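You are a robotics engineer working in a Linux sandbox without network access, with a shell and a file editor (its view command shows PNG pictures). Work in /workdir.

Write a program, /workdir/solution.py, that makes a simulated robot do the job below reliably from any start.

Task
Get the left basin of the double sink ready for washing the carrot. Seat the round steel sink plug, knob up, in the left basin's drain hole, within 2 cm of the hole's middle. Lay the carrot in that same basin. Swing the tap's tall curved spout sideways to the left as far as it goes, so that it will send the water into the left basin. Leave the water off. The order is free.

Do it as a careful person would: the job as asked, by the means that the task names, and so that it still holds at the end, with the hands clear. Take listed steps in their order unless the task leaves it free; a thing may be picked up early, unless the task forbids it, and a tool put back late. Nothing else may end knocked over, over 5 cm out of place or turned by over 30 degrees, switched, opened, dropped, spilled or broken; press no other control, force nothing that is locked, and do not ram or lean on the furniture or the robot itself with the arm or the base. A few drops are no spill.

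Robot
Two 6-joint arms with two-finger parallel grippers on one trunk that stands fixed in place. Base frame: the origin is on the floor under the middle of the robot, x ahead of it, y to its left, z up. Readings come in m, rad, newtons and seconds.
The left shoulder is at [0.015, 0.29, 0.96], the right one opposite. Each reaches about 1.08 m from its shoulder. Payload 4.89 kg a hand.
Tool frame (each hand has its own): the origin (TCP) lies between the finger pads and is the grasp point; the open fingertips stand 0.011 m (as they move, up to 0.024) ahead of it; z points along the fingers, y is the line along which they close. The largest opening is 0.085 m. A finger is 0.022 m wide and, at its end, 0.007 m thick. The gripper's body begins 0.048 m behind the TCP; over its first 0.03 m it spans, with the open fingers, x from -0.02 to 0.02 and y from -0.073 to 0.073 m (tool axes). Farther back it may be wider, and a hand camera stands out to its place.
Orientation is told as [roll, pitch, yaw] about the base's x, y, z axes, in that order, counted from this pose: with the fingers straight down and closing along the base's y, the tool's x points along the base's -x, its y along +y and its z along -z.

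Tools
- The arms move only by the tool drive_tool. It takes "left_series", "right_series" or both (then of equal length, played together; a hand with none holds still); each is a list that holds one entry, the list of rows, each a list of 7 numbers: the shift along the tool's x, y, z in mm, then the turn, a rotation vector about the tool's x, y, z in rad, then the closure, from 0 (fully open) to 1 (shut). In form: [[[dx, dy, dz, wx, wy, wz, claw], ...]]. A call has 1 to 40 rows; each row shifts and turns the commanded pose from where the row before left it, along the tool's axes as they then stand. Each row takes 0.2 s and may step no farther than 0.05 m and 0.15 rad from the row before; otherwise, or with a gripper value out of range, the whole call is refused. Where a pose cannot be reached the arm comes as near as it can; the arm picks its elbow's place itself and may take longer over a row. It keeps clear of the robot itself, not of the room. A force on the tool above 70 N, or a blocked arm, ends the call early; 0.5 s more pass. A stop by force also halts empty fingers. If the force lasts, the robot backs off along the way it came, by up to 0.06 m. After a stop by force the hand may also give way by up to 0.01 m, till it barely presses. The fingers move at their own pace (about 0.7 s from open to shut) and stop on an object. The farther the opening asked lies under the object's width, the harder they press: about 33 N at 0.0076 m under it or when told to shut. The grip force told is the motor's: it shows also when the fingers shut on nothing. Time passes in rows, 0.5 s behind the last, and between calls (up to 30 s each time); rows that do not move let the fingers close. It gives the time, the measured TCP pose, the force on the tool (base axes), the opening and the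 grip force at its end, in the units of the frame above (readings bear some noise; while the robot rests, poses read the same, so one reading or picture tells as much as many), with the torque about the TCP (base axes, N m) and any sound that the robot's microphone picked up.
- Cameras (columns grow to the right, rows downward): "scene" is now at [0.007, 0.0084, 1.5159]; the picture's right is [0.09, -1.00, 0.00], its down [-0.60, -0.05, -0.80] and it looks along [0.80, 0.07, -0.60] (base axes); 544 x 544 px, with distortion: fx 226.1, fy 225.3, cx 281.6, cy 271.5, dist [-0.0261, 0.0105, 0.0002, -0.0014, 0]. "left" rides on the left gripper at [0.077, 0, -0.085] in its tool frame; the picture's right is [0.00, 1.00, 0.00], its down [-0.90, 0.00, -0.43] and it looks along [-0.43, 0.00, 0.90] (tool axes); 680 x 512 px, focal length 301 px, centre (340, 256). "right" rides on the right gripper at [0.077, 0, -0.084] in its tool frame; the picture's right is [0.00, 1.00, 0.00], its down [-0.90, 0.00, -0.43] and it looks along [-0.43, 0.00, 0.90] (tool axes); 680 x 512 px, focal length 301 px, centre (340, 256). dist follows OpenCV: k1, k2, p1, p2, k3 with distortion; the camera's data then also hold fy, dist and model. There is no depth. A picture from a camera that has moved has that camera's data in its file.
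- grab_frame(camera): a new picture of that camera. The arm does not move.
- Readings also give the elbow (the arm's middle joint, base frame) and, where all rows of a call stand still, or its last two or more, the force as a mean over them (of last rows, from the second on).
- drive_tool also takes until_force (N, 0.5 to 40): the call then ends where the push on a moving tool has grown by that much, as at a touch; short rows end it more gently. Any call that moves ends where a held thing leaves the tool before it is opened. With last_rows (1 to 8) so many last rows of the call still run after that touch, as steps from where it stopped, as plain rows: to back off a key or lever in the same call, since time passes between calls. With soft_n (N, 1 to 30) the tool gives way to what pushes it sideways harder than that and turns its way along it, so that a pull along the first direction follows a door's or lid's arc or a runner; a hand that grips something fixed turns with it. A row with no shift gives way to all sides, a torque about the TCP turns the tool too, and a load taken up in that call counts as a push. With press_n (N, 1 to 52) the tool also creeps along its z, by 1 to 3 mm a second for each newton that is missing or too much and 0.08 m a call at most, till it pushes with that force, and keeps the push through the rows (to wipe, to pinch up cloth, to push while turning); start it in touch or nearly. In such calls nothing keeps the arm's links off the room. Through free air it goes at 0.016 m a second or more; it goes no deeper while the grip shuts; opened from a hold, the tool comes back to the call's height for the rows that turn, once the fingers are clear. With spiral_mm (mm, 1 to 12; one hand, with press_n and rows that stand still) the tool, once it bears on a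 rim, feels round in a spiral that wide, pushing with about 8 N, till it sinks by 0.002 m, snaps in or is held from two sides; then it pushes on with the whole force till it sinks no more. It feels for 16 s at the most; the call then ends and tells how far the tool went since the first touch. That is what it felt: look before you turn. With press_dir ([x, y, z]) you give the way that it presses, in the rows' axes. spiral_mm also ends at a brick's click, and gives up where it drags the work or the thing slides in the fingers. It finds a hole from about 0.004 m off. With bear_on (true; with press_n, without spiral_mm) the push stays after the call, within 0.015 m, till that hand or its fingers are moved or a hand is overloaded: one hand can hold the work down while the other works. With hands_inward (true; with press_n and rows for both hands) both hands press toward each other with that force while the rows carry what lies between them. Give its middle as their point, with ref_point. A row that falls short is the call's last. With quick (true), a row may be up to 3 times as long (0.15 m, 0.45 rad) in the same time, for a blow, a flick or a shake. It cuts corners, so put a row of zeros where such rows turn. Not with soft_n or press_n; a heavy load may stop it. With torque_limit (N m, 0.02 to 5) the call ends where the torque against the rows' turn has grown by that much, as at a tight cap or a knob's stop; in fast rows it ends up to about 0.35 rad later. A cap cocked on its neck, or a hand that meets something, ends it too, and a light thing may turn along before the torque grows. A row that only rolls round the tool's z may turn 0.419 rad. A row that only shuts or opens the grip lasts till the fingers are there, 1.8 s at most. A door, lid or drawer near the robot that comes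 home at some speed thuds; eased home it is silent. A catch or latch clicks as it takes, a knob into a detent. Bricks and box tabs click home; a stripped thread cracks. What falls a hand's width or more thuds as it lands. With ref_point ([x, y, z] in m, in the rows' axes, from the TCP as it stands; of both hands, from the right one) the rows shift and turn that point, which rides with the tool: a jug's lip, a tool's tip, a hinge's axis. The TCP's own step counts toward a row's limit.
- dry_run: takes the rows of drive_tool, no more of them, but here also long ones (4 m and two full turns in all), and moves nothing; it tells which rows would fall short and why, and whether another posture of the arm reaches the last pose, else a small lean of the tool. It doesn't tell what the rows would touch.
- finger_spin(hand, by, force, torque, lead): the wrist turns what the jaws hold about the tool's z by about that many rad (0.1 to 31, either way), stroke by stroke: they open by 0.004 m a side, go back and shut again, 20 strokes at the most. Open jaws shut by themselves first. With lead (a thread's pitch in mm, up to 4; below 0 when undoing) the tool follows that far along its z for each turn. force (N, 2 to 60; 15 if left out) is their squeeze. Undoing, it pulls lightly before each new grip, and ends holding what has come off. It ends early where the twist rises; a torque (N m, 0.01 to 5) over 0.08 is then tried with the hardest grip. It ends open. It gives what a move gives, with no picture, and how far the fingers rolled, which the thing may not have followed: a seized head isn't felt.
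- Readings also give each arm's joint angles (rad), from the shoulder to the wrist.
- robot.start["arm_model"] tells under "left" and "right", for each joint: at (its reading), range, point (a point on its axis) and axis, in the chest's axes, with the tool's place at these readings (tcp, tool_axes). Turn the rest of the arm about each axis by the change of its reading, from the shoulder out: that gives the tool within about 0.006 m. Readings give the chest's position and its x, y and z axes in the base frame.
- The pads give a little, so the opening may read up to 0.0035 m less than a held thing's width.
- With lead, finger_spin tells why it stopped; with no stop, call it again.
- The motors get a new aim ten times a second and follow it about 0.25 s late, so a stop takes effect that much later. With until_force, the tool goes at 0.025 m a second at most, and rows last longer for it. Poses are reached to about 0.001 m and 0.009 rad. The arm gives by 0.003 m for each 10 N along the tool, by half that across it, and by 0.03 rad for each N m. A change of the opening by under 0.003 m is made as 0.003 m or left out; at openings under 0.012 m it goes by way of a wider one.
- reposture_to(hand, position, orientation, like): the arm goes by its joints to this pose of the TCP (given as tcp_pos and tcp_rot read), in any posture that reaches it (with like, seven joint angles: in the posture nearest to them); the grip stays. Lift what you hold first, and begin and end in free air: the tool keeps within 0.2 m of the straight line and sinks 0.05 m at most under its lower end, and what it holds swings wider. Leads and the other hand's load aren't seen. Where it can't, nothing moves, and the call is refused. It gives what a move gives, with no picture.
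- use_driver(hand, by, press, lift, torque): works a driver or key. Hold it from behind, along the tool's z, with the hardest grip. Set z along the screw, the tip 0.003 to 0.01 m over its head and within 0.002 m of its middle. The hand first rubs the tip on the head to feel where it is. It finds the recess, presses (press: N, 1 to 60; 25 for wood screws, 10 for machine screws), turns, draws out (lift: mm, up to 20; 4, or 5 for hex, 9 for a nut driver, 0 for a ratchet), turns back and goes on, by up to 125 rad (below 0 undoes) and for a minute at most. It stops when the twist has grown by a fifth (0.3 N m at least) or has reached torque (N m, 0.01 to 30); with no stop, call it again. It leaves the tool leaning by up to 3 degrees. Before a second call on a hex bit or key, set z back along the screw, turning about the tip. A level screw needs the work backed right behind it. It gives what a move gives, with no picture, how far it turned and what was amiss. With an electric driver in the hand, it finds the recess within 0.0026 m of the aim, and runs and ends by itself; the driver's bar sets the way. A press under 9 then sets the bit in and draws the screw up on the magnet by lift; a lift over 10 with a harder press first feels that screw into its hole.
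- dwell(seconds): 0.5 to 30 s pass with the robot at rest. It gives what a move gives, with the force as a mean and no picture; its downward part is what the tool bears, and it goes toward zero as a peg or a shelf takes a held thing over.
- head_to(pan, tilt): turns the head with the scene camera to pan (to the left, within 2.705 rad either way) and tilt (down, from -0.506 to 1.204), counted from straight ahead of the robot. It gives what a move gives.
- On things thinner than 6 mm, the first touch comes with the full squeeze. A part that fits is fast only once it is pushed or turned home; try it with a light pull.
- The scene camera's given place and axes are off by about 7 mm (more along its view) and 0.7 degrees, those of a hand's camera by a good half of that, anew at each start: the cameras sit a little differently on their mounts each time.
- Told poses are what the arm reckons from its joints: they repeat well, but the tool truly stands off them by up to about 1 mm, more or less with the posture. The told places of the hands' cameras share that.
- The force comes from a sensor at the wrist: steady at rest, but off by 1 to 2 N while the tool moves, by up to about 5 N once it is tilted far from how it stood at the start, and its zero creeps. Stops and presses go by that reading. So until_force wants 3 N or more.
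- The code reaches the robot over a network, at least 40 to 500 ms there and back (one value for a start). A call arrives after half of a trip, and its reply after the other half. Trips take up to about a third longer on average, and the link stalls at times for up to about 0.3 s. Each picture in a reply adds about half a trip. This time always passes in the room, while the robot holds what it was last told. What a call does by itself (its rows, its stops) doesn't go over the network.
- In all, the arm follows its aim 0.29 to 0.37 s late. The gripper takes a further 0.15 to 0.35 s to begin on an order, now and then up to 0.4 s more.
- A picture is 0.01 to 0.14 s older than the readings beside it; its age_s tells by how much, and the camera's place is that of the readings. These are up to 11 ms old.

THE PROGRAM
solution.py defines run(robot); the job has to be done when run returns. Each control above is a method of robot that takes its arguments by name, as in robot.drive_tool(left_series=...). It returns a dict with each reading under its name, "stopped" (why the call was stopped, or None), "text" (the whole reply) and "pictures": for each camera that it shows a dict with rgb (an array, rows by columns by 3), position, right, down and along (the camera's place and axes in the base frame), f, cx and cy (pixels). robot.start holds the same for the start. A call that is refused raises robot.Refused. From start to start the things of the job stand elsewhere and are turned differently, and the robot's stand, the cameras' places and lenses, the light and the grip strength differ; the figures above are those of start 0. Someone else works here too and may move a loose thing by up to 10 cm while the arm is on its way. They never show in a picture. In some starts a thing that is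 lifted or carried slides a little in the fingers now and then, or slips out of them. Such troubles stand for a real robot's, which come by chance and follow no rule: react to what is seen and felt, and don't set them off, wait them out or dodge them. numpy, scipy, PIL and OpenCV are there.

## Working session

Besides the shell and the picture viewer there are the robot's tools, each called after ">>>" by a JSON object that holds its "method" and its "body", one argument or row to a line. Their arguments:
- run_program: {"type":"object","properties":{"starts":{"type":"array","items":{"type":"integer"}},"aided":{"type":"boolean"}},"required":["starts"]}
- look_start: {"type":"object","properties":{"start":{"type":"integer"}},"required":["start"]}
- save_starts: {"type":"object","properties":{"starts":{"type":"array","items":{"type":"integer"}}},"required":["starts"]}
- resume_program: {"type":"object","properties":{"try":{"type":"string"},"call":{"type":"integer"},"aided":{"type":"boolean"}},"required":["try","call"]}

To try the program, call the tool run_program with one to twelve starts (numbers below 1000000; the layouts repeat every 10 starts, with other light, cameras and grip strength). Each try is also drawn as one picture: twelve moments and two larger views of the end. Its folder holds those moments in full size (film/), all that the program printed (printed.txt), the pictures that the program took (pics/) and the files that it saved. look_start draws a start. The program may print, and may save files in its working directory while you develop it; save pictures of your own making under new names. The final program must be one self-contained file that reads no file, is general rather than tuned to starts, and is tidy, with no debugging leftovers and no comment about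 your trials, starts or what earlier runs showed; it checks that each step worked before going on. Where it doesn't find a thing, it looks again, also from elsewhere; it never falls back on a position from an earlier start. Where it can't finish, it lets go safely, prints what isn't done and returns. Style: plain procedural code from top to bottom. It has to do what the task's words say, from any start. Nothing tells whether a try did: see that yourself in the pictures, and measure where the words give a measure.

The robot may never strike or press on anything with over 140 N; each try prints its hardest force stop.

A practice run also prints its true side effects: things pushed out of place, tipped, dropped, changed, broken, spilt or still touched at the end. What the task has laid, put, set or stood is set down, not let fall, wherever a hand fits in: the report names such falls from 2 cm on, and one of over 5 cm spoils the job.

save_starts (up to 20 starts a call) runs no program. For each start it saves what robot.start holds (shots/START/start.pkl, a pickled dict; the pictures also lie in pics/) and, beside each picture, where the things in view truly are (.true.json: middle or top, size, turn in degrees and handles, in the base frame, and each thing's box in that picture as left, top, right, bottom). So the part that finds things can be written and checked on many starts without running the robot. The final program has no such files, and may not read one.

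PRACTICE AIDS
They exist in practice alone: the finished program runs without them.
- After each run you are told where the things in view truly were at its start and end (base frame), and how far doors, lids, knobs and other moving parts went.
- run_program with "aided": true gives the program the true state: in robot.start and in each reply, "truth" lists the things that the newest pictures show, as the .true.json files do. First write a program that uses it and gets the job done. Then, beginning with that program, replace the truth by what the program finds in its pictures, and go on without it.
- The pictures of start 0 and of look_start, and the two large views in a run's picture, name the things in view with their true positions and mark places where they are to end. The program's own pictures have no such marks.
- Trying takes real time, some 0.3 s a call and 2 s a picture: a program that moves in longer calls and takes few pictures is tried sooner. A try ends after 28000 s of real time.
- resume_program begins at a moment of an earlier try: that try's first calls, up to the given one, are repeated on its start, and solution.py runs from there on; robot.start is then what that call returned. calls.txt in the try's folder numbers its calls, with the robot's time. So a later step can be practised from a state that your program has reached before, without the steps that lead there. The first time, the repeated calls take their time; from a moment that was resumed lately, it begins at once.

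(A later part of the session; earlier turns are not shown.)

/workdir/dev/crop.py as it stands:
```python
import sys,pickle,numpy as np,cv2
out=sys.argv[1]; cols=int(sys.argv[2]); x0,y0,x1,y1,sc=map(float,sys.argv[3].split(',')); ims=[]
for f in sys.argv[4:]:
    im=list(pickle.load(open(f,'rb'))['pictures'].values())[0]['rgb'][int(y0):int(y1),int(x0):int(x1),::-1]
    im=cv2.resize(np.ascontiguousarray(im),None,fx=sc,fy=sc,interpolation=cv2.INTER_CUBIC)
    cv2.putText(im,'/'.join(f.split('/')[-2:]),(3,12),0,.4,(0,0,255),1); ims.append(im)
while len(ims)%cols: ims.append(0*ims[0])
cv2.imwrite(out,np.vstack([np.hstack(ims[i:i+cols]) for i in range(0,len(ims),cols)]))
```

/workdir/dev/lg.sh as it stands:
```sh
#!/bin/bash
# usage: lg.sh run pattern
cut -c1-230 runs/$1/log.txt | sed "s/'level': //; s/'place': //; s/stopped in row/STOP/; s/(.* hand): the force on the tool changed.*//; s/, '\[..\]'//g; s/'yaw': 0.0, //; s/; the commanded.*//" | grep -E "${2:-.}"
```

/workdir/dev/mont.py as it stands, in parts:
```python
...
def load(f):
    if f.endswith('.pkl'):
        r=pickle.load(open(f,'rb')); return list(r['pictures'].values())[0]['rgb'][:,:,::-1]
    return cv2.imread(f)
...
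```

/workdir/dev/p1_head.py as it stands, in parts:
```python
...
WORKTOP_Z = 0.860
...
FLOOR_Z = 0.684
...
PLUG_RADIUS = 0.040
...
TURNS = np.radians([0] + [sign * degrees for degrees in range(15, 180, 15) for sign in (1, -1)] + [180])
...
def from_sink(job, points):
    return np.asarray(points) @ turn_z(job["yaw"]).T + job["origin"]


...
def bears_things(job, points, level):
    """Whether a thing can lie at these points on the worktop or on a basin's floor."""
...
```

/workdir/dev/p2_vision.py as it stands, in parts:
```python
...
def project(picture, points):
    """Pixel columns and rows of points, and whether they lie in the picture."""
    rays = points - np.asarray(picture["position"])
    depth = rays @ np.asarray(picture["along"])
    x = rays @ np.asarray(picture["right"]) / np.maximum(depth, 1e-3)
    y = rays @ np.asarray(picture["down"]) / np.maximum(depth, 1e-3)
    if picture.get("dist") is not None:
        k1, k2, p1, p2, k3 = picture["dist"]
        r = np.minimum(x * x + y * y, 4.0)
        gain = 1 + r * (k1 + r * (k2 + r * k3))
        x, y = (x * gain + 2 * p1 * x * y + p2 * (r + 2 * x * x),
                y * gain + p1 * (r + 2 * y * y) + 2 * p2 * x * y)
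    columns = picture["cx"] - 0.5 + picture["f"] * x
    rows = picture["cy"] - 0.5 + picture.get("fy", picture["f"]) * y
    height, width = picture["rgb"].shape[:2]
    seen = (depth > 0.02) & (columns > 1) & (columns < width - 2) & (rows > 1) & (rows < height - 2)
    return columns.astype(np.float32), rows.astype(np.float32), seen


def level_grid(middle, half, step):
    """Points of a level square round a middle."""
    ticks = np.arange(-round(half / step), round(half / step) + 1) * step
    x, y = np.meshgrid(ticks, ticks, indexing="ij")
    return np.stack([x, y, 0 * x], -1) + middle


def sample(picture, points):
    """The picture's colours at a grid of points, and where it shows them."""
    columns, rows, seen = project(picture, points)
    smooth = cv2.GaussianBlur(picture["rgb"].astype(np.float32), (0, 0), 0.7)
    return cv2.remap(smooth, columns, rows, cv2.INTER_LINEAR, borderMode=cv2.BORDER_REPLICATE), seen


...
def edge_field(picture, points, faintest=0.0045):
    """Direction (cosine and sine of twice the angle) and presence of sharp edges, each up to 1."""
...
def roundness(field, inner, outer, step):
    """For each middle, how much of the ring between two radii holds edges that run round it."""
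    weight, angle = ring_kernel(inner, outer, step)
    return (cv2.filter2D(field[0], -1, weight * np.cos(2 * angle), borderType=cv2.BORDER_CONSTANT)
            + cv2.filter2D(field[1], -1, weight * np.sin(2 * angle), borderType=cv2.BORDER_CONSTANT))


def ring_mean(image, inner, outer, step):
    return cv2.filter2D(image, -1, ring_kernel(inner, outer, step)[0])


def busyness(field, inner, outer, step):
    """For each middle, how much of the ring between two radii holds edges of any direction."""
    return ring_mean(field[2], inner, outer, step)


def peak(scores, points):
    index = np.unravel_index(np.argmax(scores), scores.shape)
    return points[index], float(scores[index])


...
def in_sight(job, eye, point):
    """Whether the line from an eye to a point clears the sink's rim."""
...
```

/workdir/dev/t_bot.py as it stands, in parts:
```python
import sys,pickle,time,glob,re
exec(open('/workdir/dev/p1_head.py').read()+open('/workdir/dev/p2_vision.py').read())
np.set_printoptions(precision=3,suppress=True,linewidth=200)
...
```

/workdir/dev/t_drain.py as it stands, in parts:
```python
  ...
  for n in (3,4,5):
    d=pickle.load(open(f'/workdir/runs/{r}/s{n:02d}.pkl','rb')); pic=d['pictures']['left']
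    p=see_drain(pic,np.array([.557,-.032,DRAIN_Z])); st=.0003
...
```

```bash
cd /workdir; for r in 013_start1 013_start7; do echo == $r; dev/lg.sh $r "DROP|TRUTH|FAILED|NOT THERE|pick_up|set_down|find_thing|plan_for|check_basin" | cut -c1-170 | sed "s/'cost': //; s/'hand': //; s/'pose': //" | head -48; done
```

```text
== 013_start1
   13.7 TRAVEL FAILED right [0.4359, -0.3405, 1.2519] [0.4364, -0.3307, 1.2516]
   17.8 TRAVEL FAILED right [0.4484, -0.3701, 1.2519] [0.4364, -0.3307, 1.2516]
42.4 s05 plan_for [] {0.001, 'left', [[0.4884, 0.392, 0.8945]], 'twist': -1.309, 'lean': 0.0, 'shift': 0.0, 'depth': 0.01, 'total': 0.045, 'spot':
51.2 s06 plan_for [] {0.001, 'left', [[0.5058, 0.3991, 0.8945]], 'twist': -1.309, 'lean': 0.0, 'shift': 0.0, 'depth': 0.01, 'total': 0.044, 'spot'
64.9 s08 pick_up ['plug'] True 
DROP plug [-0.    0.02  0.94]
TRUTH [('sink plug', [0.557, -0.015, 0.698], 150.0, 7), ('carrot', [0.768, 0.268, 0.876], -13.0, 0)]
74.7 s09 find_thing ['plug'] {[0.5573, -0.0138, 0.692], 0.684, 'score': 1.021} 
74.7 s09 plan_for [] {0.0, 'left', [[0.5573, -0.0138, 0.7185]], 'twist': -1.309, 'lean': 0.0, 'shift': 0.0, 'depth': 0.01, 'total': 0.044, 'spot':
89.9 s11 pick_up ['plug'] True 
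   92.3 TRAVEL FAILED left [0.5146, 0.0387, 0.94] [0.5376, 0.012, 0.8425]
   92.3 TRAVEL FAILED left [0.5574, -0.0302, 0.7605] [0.5376, 0.012, 0.8425]
92.3 s11 set_down ['plug'] False 
92.3 s12 find_thing ['plug'] {[0.5426, -0.0039, 0.692], 0.684, 'score': 1.21} 
92.3 s12 plan_for [] {0.0, 'left', [[0.5426, -0.0039, 0.7185]], 'twist': -1.309, 'lean': 0.0, 'shift': 0.0, 'depth': 0.01, 'total': 0.044, 'spot':
106.3 s14 pick_up ['plug'] True 
117.6 s14 set_down ['plug'] True 
122.1 s15 check_basin [] None [{'plug': True, 'carrot': False}]
122.1 s15 plan_for [] {0.476, 'left', [[0.7793, 0.2507, 0.8883]], 'twist': 0.0, 'lean': 0.0, 'shift': 0.0, 'depth': 0.015, 'total': 0.589, 'spot':
127.5 s16 plan_for [] {0.594, 'left', [[0.7913, 0.2614, 0.8883]], 'twist': 0.0, 'lean': 0.0, 'shift': 0.0, 'depth': 0.015, 'total': 0.705, 'spot':
139.9 s18 pick_up ['carrot'] True 
DROP carrot [-0.002  0.005  0.94 ]
TRUTH [('sink plug', [0.557, -0.032, 0.694], 149.0, 0), ('carrot', [0.576, 0.076, 0.698], -18.0, 61)]
149.3 s19 find_thing ['carrot'] {[0.5997, 0.0657, 0.698], 0.684, 'yaw': -0.227, 'score': 0.975} 
149.3 s19 plan_for [] {0.957, 'left', [[0.5983, 0.0598, 0.7148]], 'twist': 0.0, 'lean': 0.0, 'shift': 0.0, 'depth': 0.018, 'total': 1.076, 'spot':
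164.0 s21 pick_up ['carrot'] True 
DROP carrot [-0.01   0.022  0.94 ]
TRUTH [('sink plug', [0.557, -0.032, 0.694], 149.0, 0), ('carrot', [0.528, 0.028, 0.699], -23.0, 44)]
171.3 s22 find_thing ['carrot'] {[0.5524, 0.0212, 0.698], 0.684, 'yaw': -0.469, 'score': 0.964} 
171.3 s22 plan_for [] {0.509, 'left', [[0.5535, 0.0234, 0.7123]], 'twist': 0.0, 'lean': 0.0, 'shift': 0.0, 'depth': 0.015, 'total': 0.595, 'spot':
186.8 s24 pick_up ['carrot'] True 
DROP carrot [-0.035  0.078  0.94 ]
TRUTH [('sink plug', [0.557, -0.032, 0.694], 149.0, 0), ('carrot', [0.504, 0.042, 0.694], -27.0, 97)]
194.7 s25 find_thing ['carrot'] {[0.5274, 0.0353, 0.698], 0.684, 'yaw': -0.547, 'score': 0.975} 
194.7 s25 plan_for [] {0.004, 'left', [[0.5274, 0.0353, 0.709]], 'twist': 0.0, 'lean': 0.0, 'shift': 0.0, 'depth': 0.011, 'total': 0.075, 'spot': 
209.0 s27 pick_up ['carrot'] True 
220.8 s27 set_down ['carrot'] True 
224.4 s28 check_basin [] None [{'plug': True, 'carrot': True}]
275.3 s31 check_basin [] None [{'plug': True, 'carrot': True}]
== 013_start7
29.4 s05 plan_for [] {0.001, 'left', [[0.3389, 0.306, 0.8945]], 'twist': -1.309, 'lean': 0.0, 'shift': 0.0, 'depth': 0.01, 'total': 0.044, 'spot':
36.5 s06 plan_for [] {0.002, 'left', [[0.3201, 0.3117, 0.8945]], 'twist': -1.309, 'lean': 0.0, 'shift': 0.0, 'depth': 0.01, 'total': 0.045, 'spot'
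46.8 s08 pick_up ['plug'] True 
DROP plug [-0.005  0.038  0.94 ]
TRUTH [('sink plug', [0.539, -0.019, 0.694], 112.0, 145), ('carrot', [0.718, 0.384, 0.876], -114.0, 0)]
93.7 s35 find_thing ['plug'] None 
135.8 s62 find_thing ['plug'] None 
177.9 s89 find_thing ['plug'] None 
177.9 s89 plan_for [] {1.418, 'left', [[0.7281, 0.3433, 0.886]], 'twist': 3.142, 'lean': 0.611, 'shift': 0.0, 'depth': 0.015, 'total': 2.051, 'spo
185.4 s90 plan_for [] {1.242, 'left', [[0.6967, 0.3555, 0.8918]], 'twist': 3.142, 'lean': 0.14, 'shift': 0.0, 'depth': 0.019, 'total': 1.351, 'spo
195.4 s92 pick_up ['carrot'] True 
DROP carrot [-0.045  0.058  0.94 ]
TRUTH [('sink plug', [0.544, -0.021, 0.695], 109.0, 146), ('carrot', [0.542, 0.029, 0.698], -146.0, 72)]
203.4 s93 find_thing ['carrot'] {[0.5172, 0.0174, 0.698], 0.684, 'yaw': -2.486, 'score': 0.972} 
203.4 s93 plan_for [] {0.062, 'left', [[0.5172, 0.0174, 0.709]], 'twist': 3.142, 'lean': 0.0, 'shift': 0.0, 'depth': 0.011, 'total': 0.145, 'spot'
213.6 s95 pick_up ['carrot'] True 
DROP carrot [-0.006  0.043  0.94 ]
TRUTH [('sink plug', [0.544, -0.033, 0.695], 89.0, 153), ('carrot', [0.531, 0.098, 0.7], -173.0, 0)]
219.9 s96 find_thing ['carrot'] {[0.505, 0.0943, 0.698], 0.684, 'yaw': -3.085, 'score': 0.958} 
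219.9 s96 plan_for [] None 
219.9 s97 find_thing ['carrot'] {[0.505, 0.0942, 0.698], 0.684, 'yaw': -3.084, 'score': 0.958} 
219.9 s97 plan_for [] None 
219.9 s98 find_thing ['carrot'] {[0.505, 0.0943, 0.698], 0.684, 'yaw': -3.084, 'score': 0.958} 
219.9 s98 plan_for [] None 
260.6 s100 check_basin [] None [{'plug': False, 'carrot': False}]
   280.8 TRAVEL FAILED right [0.4385, -0.3376, 1.2519] [0.4384, -0.3333, 1.252]
281.8 s102 check_basin [] None [{'plug': False, 'carrot': False}]
   301.6 TRAVEL FAILED right [0.4385, -0.3376, 1.2519] [0.4377, -0.3331, 1.2523]
302.6 s104 check_basin [] None [{'plug': False, 'carrot': False}]
```

```bash
cd /workdir; for r in 013_start4 013_start9; do echo == $r; dev/lg.sh $r "DROP|TRUTH|FAILED|NOT THERE|pick_up|set_down|check_basin" | cut -c1-130 | head -48; done;  dev/lg.sh 013_start1 | sed -n '/^194.7/,/^224.4/p' | cut -c1-120; dev/lg.sh 013_start9 | tac | sed -n '/set_down ..carrot.. True/,/DROP/p' | tac | cut -c1-120
```

```text
== 013_start4
47.6 s07 pick_up ['plug'] True 
DROP plug [-0.027  0.077  0.94 ]
TRUTH [('sink plug', [0.779, -0.004, 0.698], 116.0, 0), ('carrot', [0.69, 0.381, 0.876], -86.0, 0)]
66.9 s10 pick_up ['plug'] True 
DROP plug [-0.017  0.071  0.94 ]
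TRUTH [('sink plug', [0.794, -0.012, 0.698], 121.0, 0), ('carrot', [0.69, 0.381, 0.876], -86.0, 0)]
85.0 s13 pick_up ['plug'] True 
96.8 s13 set_down ['plug'] True 
99.7 s14 check_basin [] None [{'plug': True, 'carrot': False}]
112.2 s16 pick_up ['carrot'] True 
DROP carrot [-0.051  0.182  0.94 ]
TRUTH [('sink plug', [0.808, -0.082, 0.694], 121.0, 0), ('carrot', [0.756, -0.046, 0.7], 103.0, 0)]
139.8 s20 pick_up ['carrot'] True 
DROP carrot [-0.076  0.115  0.94 ]
TRUTH [('sink plug', [0.808, -0.082, 0.694], 121.0, 0), ('carrot', [0.757, -0.053, 0.7], 108.0, 0)]
157.5 s23 pick_up ['carrot'] True 
DROP carrot [-0.021  0.046  0.94 ]
TRUTH [('sink plug', [0.808, -0.082, 0.694], 121.0, 0), ('carrot', [0.714, -0.083, 0.699], 110.0, 37)]
174.8 s26 pick_up ['carrot'] True 
185.0 s26 set_down ['carrot'] True 
190.0 s27 check_basin [] None [{'plug': True, 'carrot': True}]
240.1 s30 check_basin [] None [{'plug': True, 'carrot': True}]
== 013_start9
   NOT THERE plug
46.7 s08 pick_up ['plug'] False 
57.4 s11 pick_up ['plug'] True 
DROP plug [-0.05   0.086  0.94 ]
TRUTH [('sink plug', [0.511, 0.055, 0.698], 42.0, 0), ('carrot', [0.579, 0.39, 0.876], -9.0, 0)]
80.7 s14 pick_up ['plug'] True 
DROP plug [-0.024  0.121  0.94 ]
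TRUTH [('sink plug', [0.537, 0.073, 0.698], 38.0, 0), ('carrot', [0.579, 0.39, 0.876], -9.0, 0)]
99.9 s17 pick_up ['plug'] True 
110.3 s17 set_down ['plug'] True 
113.7 s18 check_basin [] None [{'plug': True, 'carrot': False}]
127.9 s21 pick_up ['carrot'] True 
DROP carrot [-0.108  0.192  0.94 ]
TRUTH [('sink plug', [0.558, -0.031, 0.694], 37.0, 0), ('carrot', [0.484, -0.022, 0.7], 131.0, 0)]
148.7 s24 pick_up ['carrot'] True 
DROP carrot [-0.025  0.039  0.94 ]
TRUTH [('sink plug', [0.558, -0.031, 0.694], 38.0, 0), ('carrot', [0.607, 0.041, 0.7], 127.0, 0)]
166.7 s27 pick_up ['carrot'] True 
DROP carrot [-0.002  0.048  0.94 ]
TRUTH [('sink plug', [0.558, -0.031, 0.694], 38.0, 0), ('carrot', [0.639, 0.024, 0.7], 96.0, 0)]
189.6 s31 pick_up ['carrot'] True 
201.5 s31 set_down ['carrot'] True 
205.8 s32 check_basin [] None [{'plug': True, 'carrot': True}]
251.4 s35 check_basin [] None [{'plug': True, 'carrot': True}]
194.7 s25 see_thing ['carrot'] {[0.5274, 0.0353, 0.698], 0.684, 'yaw': -0.547, 'score': 0.975} 
194.7 s25 find_thing ['carrot'] {[0.5274, 0.0353, 0.698], 0.684, 'yaw': -0.547, 'score': 0.975} 
194.7 s25 plan_for [] {'cost': 0.004, 'hand': 'left', 'pose': [[0.5274, 0.0353, 0.709]], 'twist': 0.0, 'lean': 0.0, 'shi
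199.3 s26 see_thing ['carrot'] {[0.5278, 0.0354, 0.698], 0.684, 'yaw': -0.547, 'score': 0.981} 
   204.7 drive left [0.5283, 0.0353, 0.7091] [-0.3, -0.6, 0.1] w 0.0596 6 
   207.1 set_fingers left [0.5283, 0.0353, 0.7092] [0.1, -0.5, 0.2] w 0.0272  
209.0 s27 pick_up ['carrot'] True 
   213.3 drive left [0.6181, 0.0247, 0.7394] [0.0, -0.1, -0.4] w 0.0272 5 
   216.8 drive left [0.6182, 0.0246, 0.709] [0.2, -0.7, 1.1] w 0.0272 5 STOP 13 
   218.5 set_fingers left [0.6181, 0.0246, 0.709] [-0.3, -0.2, 1.2] w 0.0496  
220.8 s27 set_down ['carrot'] True 
224.4 s28 see_thing ['plug'] {[0.5566, -0.0302, 0.692], 0.684, 'score': 1.136} 
DROP carrot [-0.002  0.048  0.94 ]
   171.1 set_fingers left [0.557, 0.0153, 0.9398] [-1.2, 1.9, -1.4] w 0.05  
   172.7 set_fingers left [0.557, 0.0153, 0.9398] [-1.1, 2.0, -1.6] w 0.0  
TRUTH [('sink plug', [0.558, -0.031, 0.694], 38.0, 0), ('carrot', [0.639, 0.024, 0.7], 96.0, 0)]
172.7 s28 see_thing ['carrot'] {[0.6346, 0.0607, 0.698], 0.684, 'yaw': 1.644, 'score': 0.828} 
172.7 s28 find_thing ['carrot'] {[0.6346, 0.0607, 0.698], 0.684, 'yaw': 1.644, 'score': 0.828} 
172.7 s28 plan_for [] {'cost': 1.146, 'hand': 'left', 'pose': [[0.6321, 0.0583, 0.7133]], 'twist': 0.0, 'lean': 0.14, 's
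180.3 s29 see_thing ['carrot'] {[0.6365, 0.0476, 0.698], 0.684, 'yaw': 1.644, 'score': 0.966} 
180.3 s29 plan_for [] {'cost': 0.717, 'hand': 'left', 'pose': [[0.6339, 0.0452, 0.7133]], 'twist': 0.0, 'lean': 0.14, 's
182.2 s30 see_thing ['carrot'] {[0.6366, 0.0465, 0.698], 0.684, 'yaw': 1.643, 'score': 0.971} 
   186.2 drive left [0.6336, 0.0435, 0.7129] [0.2, 0.3, 0.1] w 0.0596 6 
   188.1 set_fingers left [0.6334, 0.0435, 0.7129] [0.0, 0.4, 0.1] w 0.0272  
189.6 s31 pick_up ['carrot'] True 
   195.0 drive left [0.4802, -0.0104, 0.744] [-0.2, 0.8, -0.6] w 0.0272 5 
   198.1 drive left [0.4807, -0.0102, 0.7138] [0.0, 0.5, 0.0] w 0.0272 5 STOP 12 
   199.6 set_fingers left [0.4807, -0.0102, 0.7138] [-0.4, 0.6, 0.0] w 0.0508  
201.5 s31 set_down ['carrot'] True 
```

```bash
cd /workdir; python dev/crop.py pics/c.png 3 0,0,680,512,0.7 runs/013_start7/s09.pkl runs/013_start7/s96.pkl runs/013_start7/s100.pkl runs/010_start9/s70.pkl runs/010_start9/s86.pkl runs/013_start7/s93.pkl 2>&1 | tail -3
```

```text
(no output)
```

View /workdir/pics/c.png

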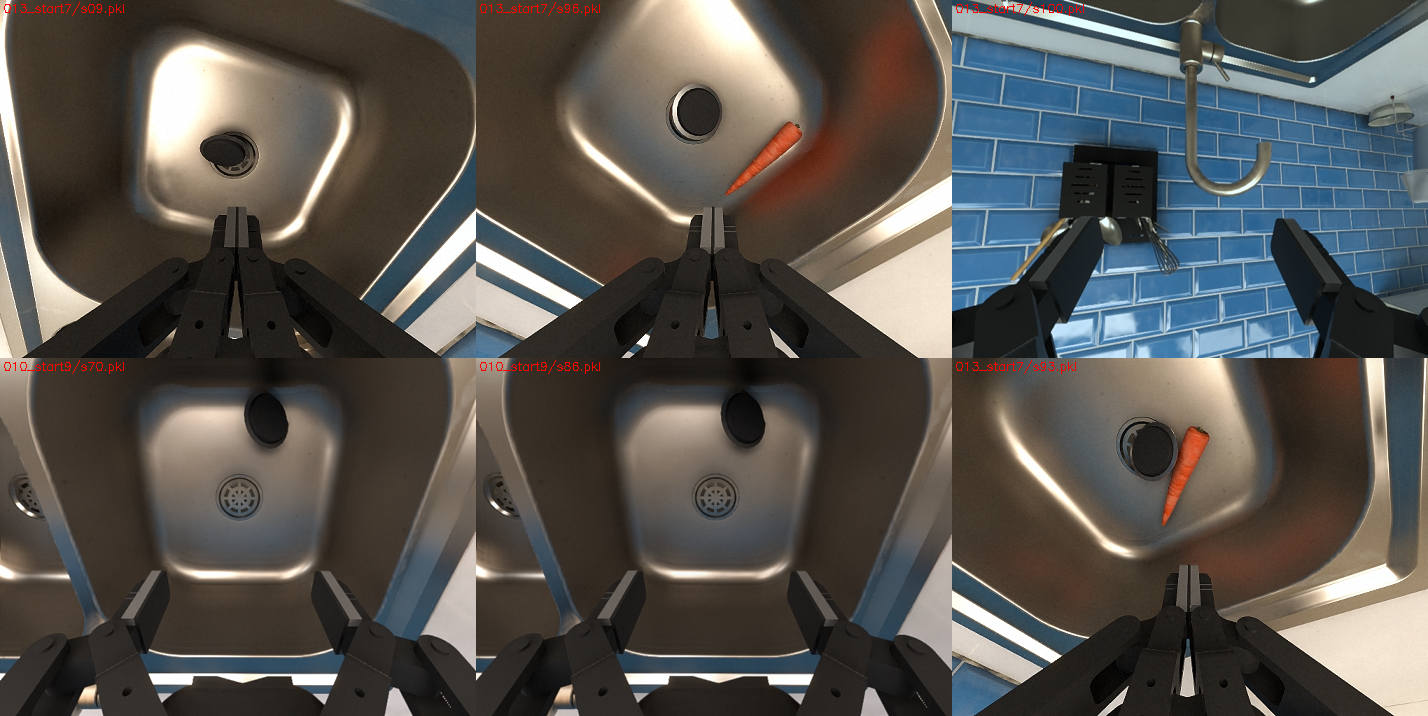

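```bash
cd /workdir; python - <<'E'
import re,glob
for r in sorted(glob.glob('runs/011_*')+glob.glob('runs/012_*')):
    L=open(r+'/log.txt').read().split('\n'); out=[]
    for i,l in enumerate(L):
        m=re.search(r"set_down \['(\w+)'\] True",l)
        if m:
            sf=[x for x in L[:i] if 'set_fingers' in x]
            w0=float(re.search(r' w ([\d.]+)',sf[-2])[1]); z0=float(re.search(r', ([\d.]+)\] \[',sf[-2])[1])
            z=float(re.search(r', ([\d.]+)\] \[',sf[-1])[1]); d=[x for x in L[:i] if ' drive ' in x][-1]; w=float(re.search(r' w ([\d.]+)',d)[1])
            dz=z-z0+(0 if z>.8 else (0.179 if m[1]=='plug' else 0.176))
            out.append('%s dz%+.1f dw%+.1f'%(m[1][0],dz*1000,(w-w0)*1000))
    print(r[5:],*out,sep=' | ')
E
```

```text
011_start10 | p dz-0.5 dw+0.0 | c dz+0.3 dw+0.0 | c dz-0.1 dw+0.0
011_start11 | p dz-1.1 dw+0.0 | c dz+0.4 dw-0.6
011_start13 | p dz+8.1 dw+0.0 | c dz+1.1 dw-0.3
011_start14 | p dz-1.0 dw+0.0 | c dz-0.1 dw+0.0
011_start15 | p dz-0.7 dw+0.0 | c dz+0.2 dw+0.0
011_start16 | p dz-0.7 dw+0.0 | c dz+0.2 dw+0.0
011_start17 | p dz+1.7 dw+0.0 | p dz+178.2 dw+0.0 | c dz+1.8 dw+0.0
011_start18 | p dz+3.1 dw+0.0 | c dz-0.3 dw+0.0
012_start19 | p dz-1.1 dw+0.0 | c dz-0.1 dw+0.0
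012_start20 | p dz-0.9 dw+0.0 | c dz+0.7 dw+0.0 | c dz+0.1 dw+0.0
012_start21 | p dz-0.8 dw+0.0 | c dz+0.8 dw+0.0
012_start22 | p dz-0.7 dw+0.0 | c dz+0.1 dw+0.0
012_start23 | p dz-0.7 dw+0.0 | c dz+0.3 dw+0.0
012_start24 | p dz+0.3 dw+0.0 | c dz-0.0 dw+0.0
012_start25 | p dz-0.6 dw+0.0 | c dz-0.1 dw+0.0
012_start26 | p dz-1.0 dw+0.0 | c dz+0.4 dw+0.0
012_start27 | p dz-1.4 dw+0.0 | c dz+1.9 dw+0.0
012_start28 | p dz-0.5 dw+0.0 | c dz-0.7 dw-0.6
012_start29 | p dz-1.3 dw+0.0 | c dz+0.1 dw+0.0
012_start30 | p dz-0.9 dw+0.0 | c dz+0.8 dw+0.0 | c dz-0.0 dw+0.0
```

```bash
cd /workdir; cat > dev/t_flipview.py <<'E'
import sys,pickle,glob
exec(open('/workdir/dev/p1_head.py').read()+open('/workdir/dev/p2_vision.py').read())
sets=[('013_start7',range(9,36),[.539,-.019,.705]),('013_start7',range(93,96),[.544,-.021,.705]),('013_start7',range(96,102),[.544,-.033,.705]),('010_start9',range(60,90),None)]
ims=[];keep=[]
for r,ns,c in sets:
    if c is None: c=eval(sys.argv[1])
    last=[]
    for n in ns:
        try: d=pickle.load(open(f'runs/{r}/s{n:02d}.pkl','rb'))
        except: continue
        cam,pic=list(d['pictures'].items())[0]; e=np.array(pic['position'])
        if cam=='scene' or not project(pic,np.array(c))[2] or not in_sight(d,e,np.array(c)) or any(np.linalg.norm(e-x)<.01 for x in last): continue
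        last.append(e); keep.append((r,n,c))
        im=sample(pic,level_grid(np.array(c),.07,.0006))[0]; im=(255*(im/255)**.6).astype(np.uint8)[::-1,::-1,::-1].copy()
        cv2.putText(im,f'{r[-1]} s{n} {np.round((e-c)*100).astype(int)}',(2,12),0,.45,(0,255,255),1); ims.append(im)
while len(ims)%6: ims.append(0*ims[0])
cv2.imwrite('pics/c.png',np.vstack([np.hstack(ims[i:i+6]) for i in range(0,len(ims),6)])); print(keep)
E
grep -h "sink plug" -m3 runs/010_start9/*.txt | tail -2 | cut -c1-200; grep -h "TRUTH\|truth" runs/010_start9/log.txt | tail -3 | cut -c1-250; python dev/t_flipview.py "[.435,.01,.705]"
```

```text
{'name': 'sink plug', 'centre': [0.557, -0.033, 0.694], 'size': [0.066, 0.064, 0.028], 'yaw': 40.0, 'tilt': 0, 'foot_top_z': [0.68, 0.708], 'handles': [[0.557, -0.033, 0.704]]}
0.0 {'name': 'sink plug', 'centre': [0.558, -0.031, 0.694], 'size': [0.066, 0.064, 0.028], 'yaw': 35.0, 'tilt': 0, 'foot_top_z': [0.68, 0.708], 'handles': [[0.558, -0.031, 0.704]]}
[('013_start7', 9, [0.539, -0.019, 0.705]), ('013_start7', 11, [0.539, -0.019, 0.705]), ('013_start7', 12, [0.539, -0.019, 0.705]), ('013_start7', 16, [0.539, -0.019, 0.705]), ('013_start7', 20, [0.539, -0.019, 0.705]), ('013_start7', 24, [0.539, -0.019, 0.705]), ('013_start7', 28, [0.539, -0.019, 0.705]), ('013_start7', 29, [0.539, -0.019, 0.705]), ('013_start7', 93, [0.544, -0.021, 0.705]), ('013_start7', 94, [0.544, -0.021, 0.705]), ('013_start7', 95, [0.544, -0.021, 0.705]), ('013_start7', 96, [0.544, -0.033, 0.705]), ('010_start9', 62, [0.435, 0.01, 0.705]), ('010_start9', 64, [0.435, 0.01, 0.705])]
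```

View /workdir/pics/c.png

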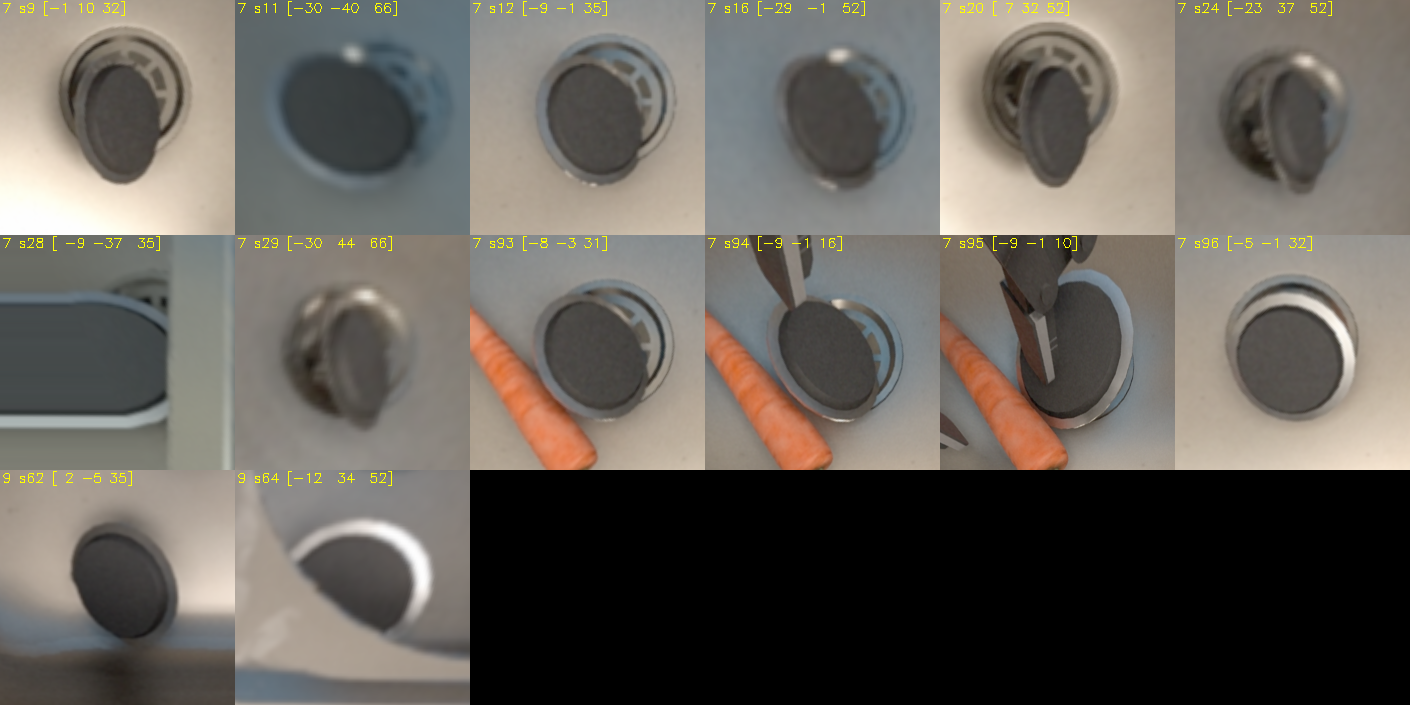

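```bash
cd /workdir; cat > dev/t_flip.py <<'E'
import sys,pickle,glob,time
exec(open('/workdir/dev/p1_head.py').read()+open('/workdir/dev/p2_vision.py').read())
SEAL_RADIUS,SEAL_HEIGHT,SEAL_TILT,SEAL_DEPTH=0.032,0.025,np.radians(34),0.008
def fit_seal(picture, near, yaw):
    step = 0.001
    slant = Rotation.from_euler("ZY", [yaw, -SEAL_TILT]).as_matrix()
    points = level_grid(np.zeros(3), 0.06, step) @ slant.T + near
    seal, rim = edge_field(picture, points), edge_field(picture, points - SEAL_DEPTH * slant[:, 2])
    scores = (roundness(seal, SEAL_RADIUS - 0.0015, SEAL_RADIUS + 0.0015, step) - busyness(seal, 0, 0.024, step)
              + 0.5*roundness(rim, PLUG_RADIUS - 0.0015, PLUG_RADIUS + 0.0015, step))
    return peak(np.where(np.linalg.norm(points - near, axis=-1) < 0.018, scores, -1), points)
def see(job, picture):
    step, found = 0.002, []
    for level in (WORKTOP_Z, FLOOR_Z):
        points = level_grid(from_sink(job, [0, 0.1, level + SEAL_HEIGHT]), 0.75, step)
        colours, seen = sample(picture, points)
        grey = np.log(colours.mean(-1) + 12)
        darkness = ring_mean(grey, 0.04, 0.05, step) - ring_mean(grey, 0, 0.02, step)
        darkness *= seen * bears_things(job, points, level)
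        for _ in range(3):
            near, contrast = peak(darkness, points)
            darkness[np.linalg.norm(points - near, axis=-1) < 0.04] = 0
            if contrast > 0.2 and in_sight(job, picture["position"], near):
                fits=[(*fit_seal(picture, near, yaw),yaw) for yaw in TURNS]
                p,s,y=max(fits,key=lambda f:f[1]); alt=max(f[1] for f in fits if np.cos(f[2]-y)<.3)
                found.append((s,alt,contrast,p,np.degrees(y)))
    return max(found,key=lambda f:f[0],default=None)
def show(f):
    d=pickle.load(open(f,'rb')); cam,pic=list(d['pictures'].items())[0]; t=time.time(); r=see(d,pic)
    return r, f'{f[5:]} {cam} '+('%.2f alt %.2f c %.2f %s %.0f t%.1f'%(*r[:3],r[3].round(3),r[4],time.time()-t) if r else 'None')
if sys.argv[1]=='pos':
    for n in (9,11,12,16,20,24,29,93,94,96): print(show(f'runs/013_start7/s{n:02d}.pkl')[1])
    for n in (62,64): print(show(f'runs/010_start9/s{n:02d}.pkl')[1])
else:
    R=[show(f) for f in sorted(glob.glob('runs/012_start2[0-7]/s??.pkl'))]
    for r,t in sorted([x for x in R if x[0]],key=lambda x:-x[0][0])[:10]: print(t)
E
python dev/t_flip.py pos & python dev/t_flip.py neg > /tmp/neg.txt; wait; cat /tmp/neg.txt
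```

```text
013_start7/s09.pkl left 0.74 alt 0.37 c 1.17 [ 0.539 -0.022  0.708] 105 t2.0
013_start7/s11.pkl right 0.89 alt 0.80 c 0.63 [ 0.534 -0.024  0.717] 120 t2.0
013_start7/s12.pkl left 0.76 alt 0.67 c 0.93 [ 0.539 -0.022  0.705] -45 t2.0
013_start7/s16.pkl left 0.56 alt 0.41 c 0.78 [ 0.534 -0.025  0.713] 105 t2.1
013_start7/s20.pkl left 0.41 alt 0.07 c 1.07 [ 0.54  -0.013  0.711] 120 t2.1
013_start7/s24.pkl left 0.18 alt -0.21 c 0.85 [0.784 0.083 0.877] 75 t1.4
013_start7/s29.pkl left 0.20 alt 0.16 c 0.66 [0.641 0.187 0.887] 45 t1.4
013_start7/s93.pkl left 0.80 alt 0.73 c 0.88 [ 0.541 -0.024  0.706] -45 t2.1
013_start7/s94.pkl left 0.66 alt 0.52 c 0.88 [ 0.541 -0.028  0.707] 105 t1.2
013_start7/s96.pkl left 0.97 alt 0.94 c 1.01 [ 0.537 -0.029  0.713] -45 t2.1
010_start9/s62.pkl left 0.92 alt 0.64 c 1.12 [0.433 0.009 0.705] -60 t2.0
010_start9/s64.pkl left 0.60 alt 0.43 c 1.01 [0.442 0.005 0.701] -165 t1.5
012_start21/s04.pkl left 0.50 alt 0.34 c 0.62 [ 0.55  -0.046  0.707] 75 t1.2
012_start24/s04.pkl left 0.44 alt 0.39 c 0.64 [ 0.807 -0.093  0.706] 75 t1.1
012_start27/s04.pkl left 0.42 alt 0.26 c 0.62 [ 0.552 -0.046  0.706] 90 t1.2
012_start20/s04.pkl left 0.41 alt 0.30 c 0.60 [ 0.556 -0.042  0.708] 75 t1.2
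012_start23/s04.pkl left 0.38 alt 0.35 c 0.66 [ 0.552 -0.044  0.707] 75 t1.2
012_start25/s04.pkl left 0.38 alt 0.34 c 0.64 [ 0.55  -0.043  0.707] 75 t1.1
012_start21/s09.pkl left 0.34 alt 0.28 c 0.87 [0.426 0.118 0.893] -75 t1.4
012_start26/s04.pkl left 0.33 alt 0.28 c 0.61 [ 0.56  -0.04   0.707] 120 t1.2
012_start27/s09.pkl scene 0.32 alt 0.22 c 0.85 [0.489 0.393 0.881] 90 t2.0
012_start26/s10.pkl left 0.31 alt 0.19 c 1.12 [0.264 0.525 0.89 ] 0 t1.2
```

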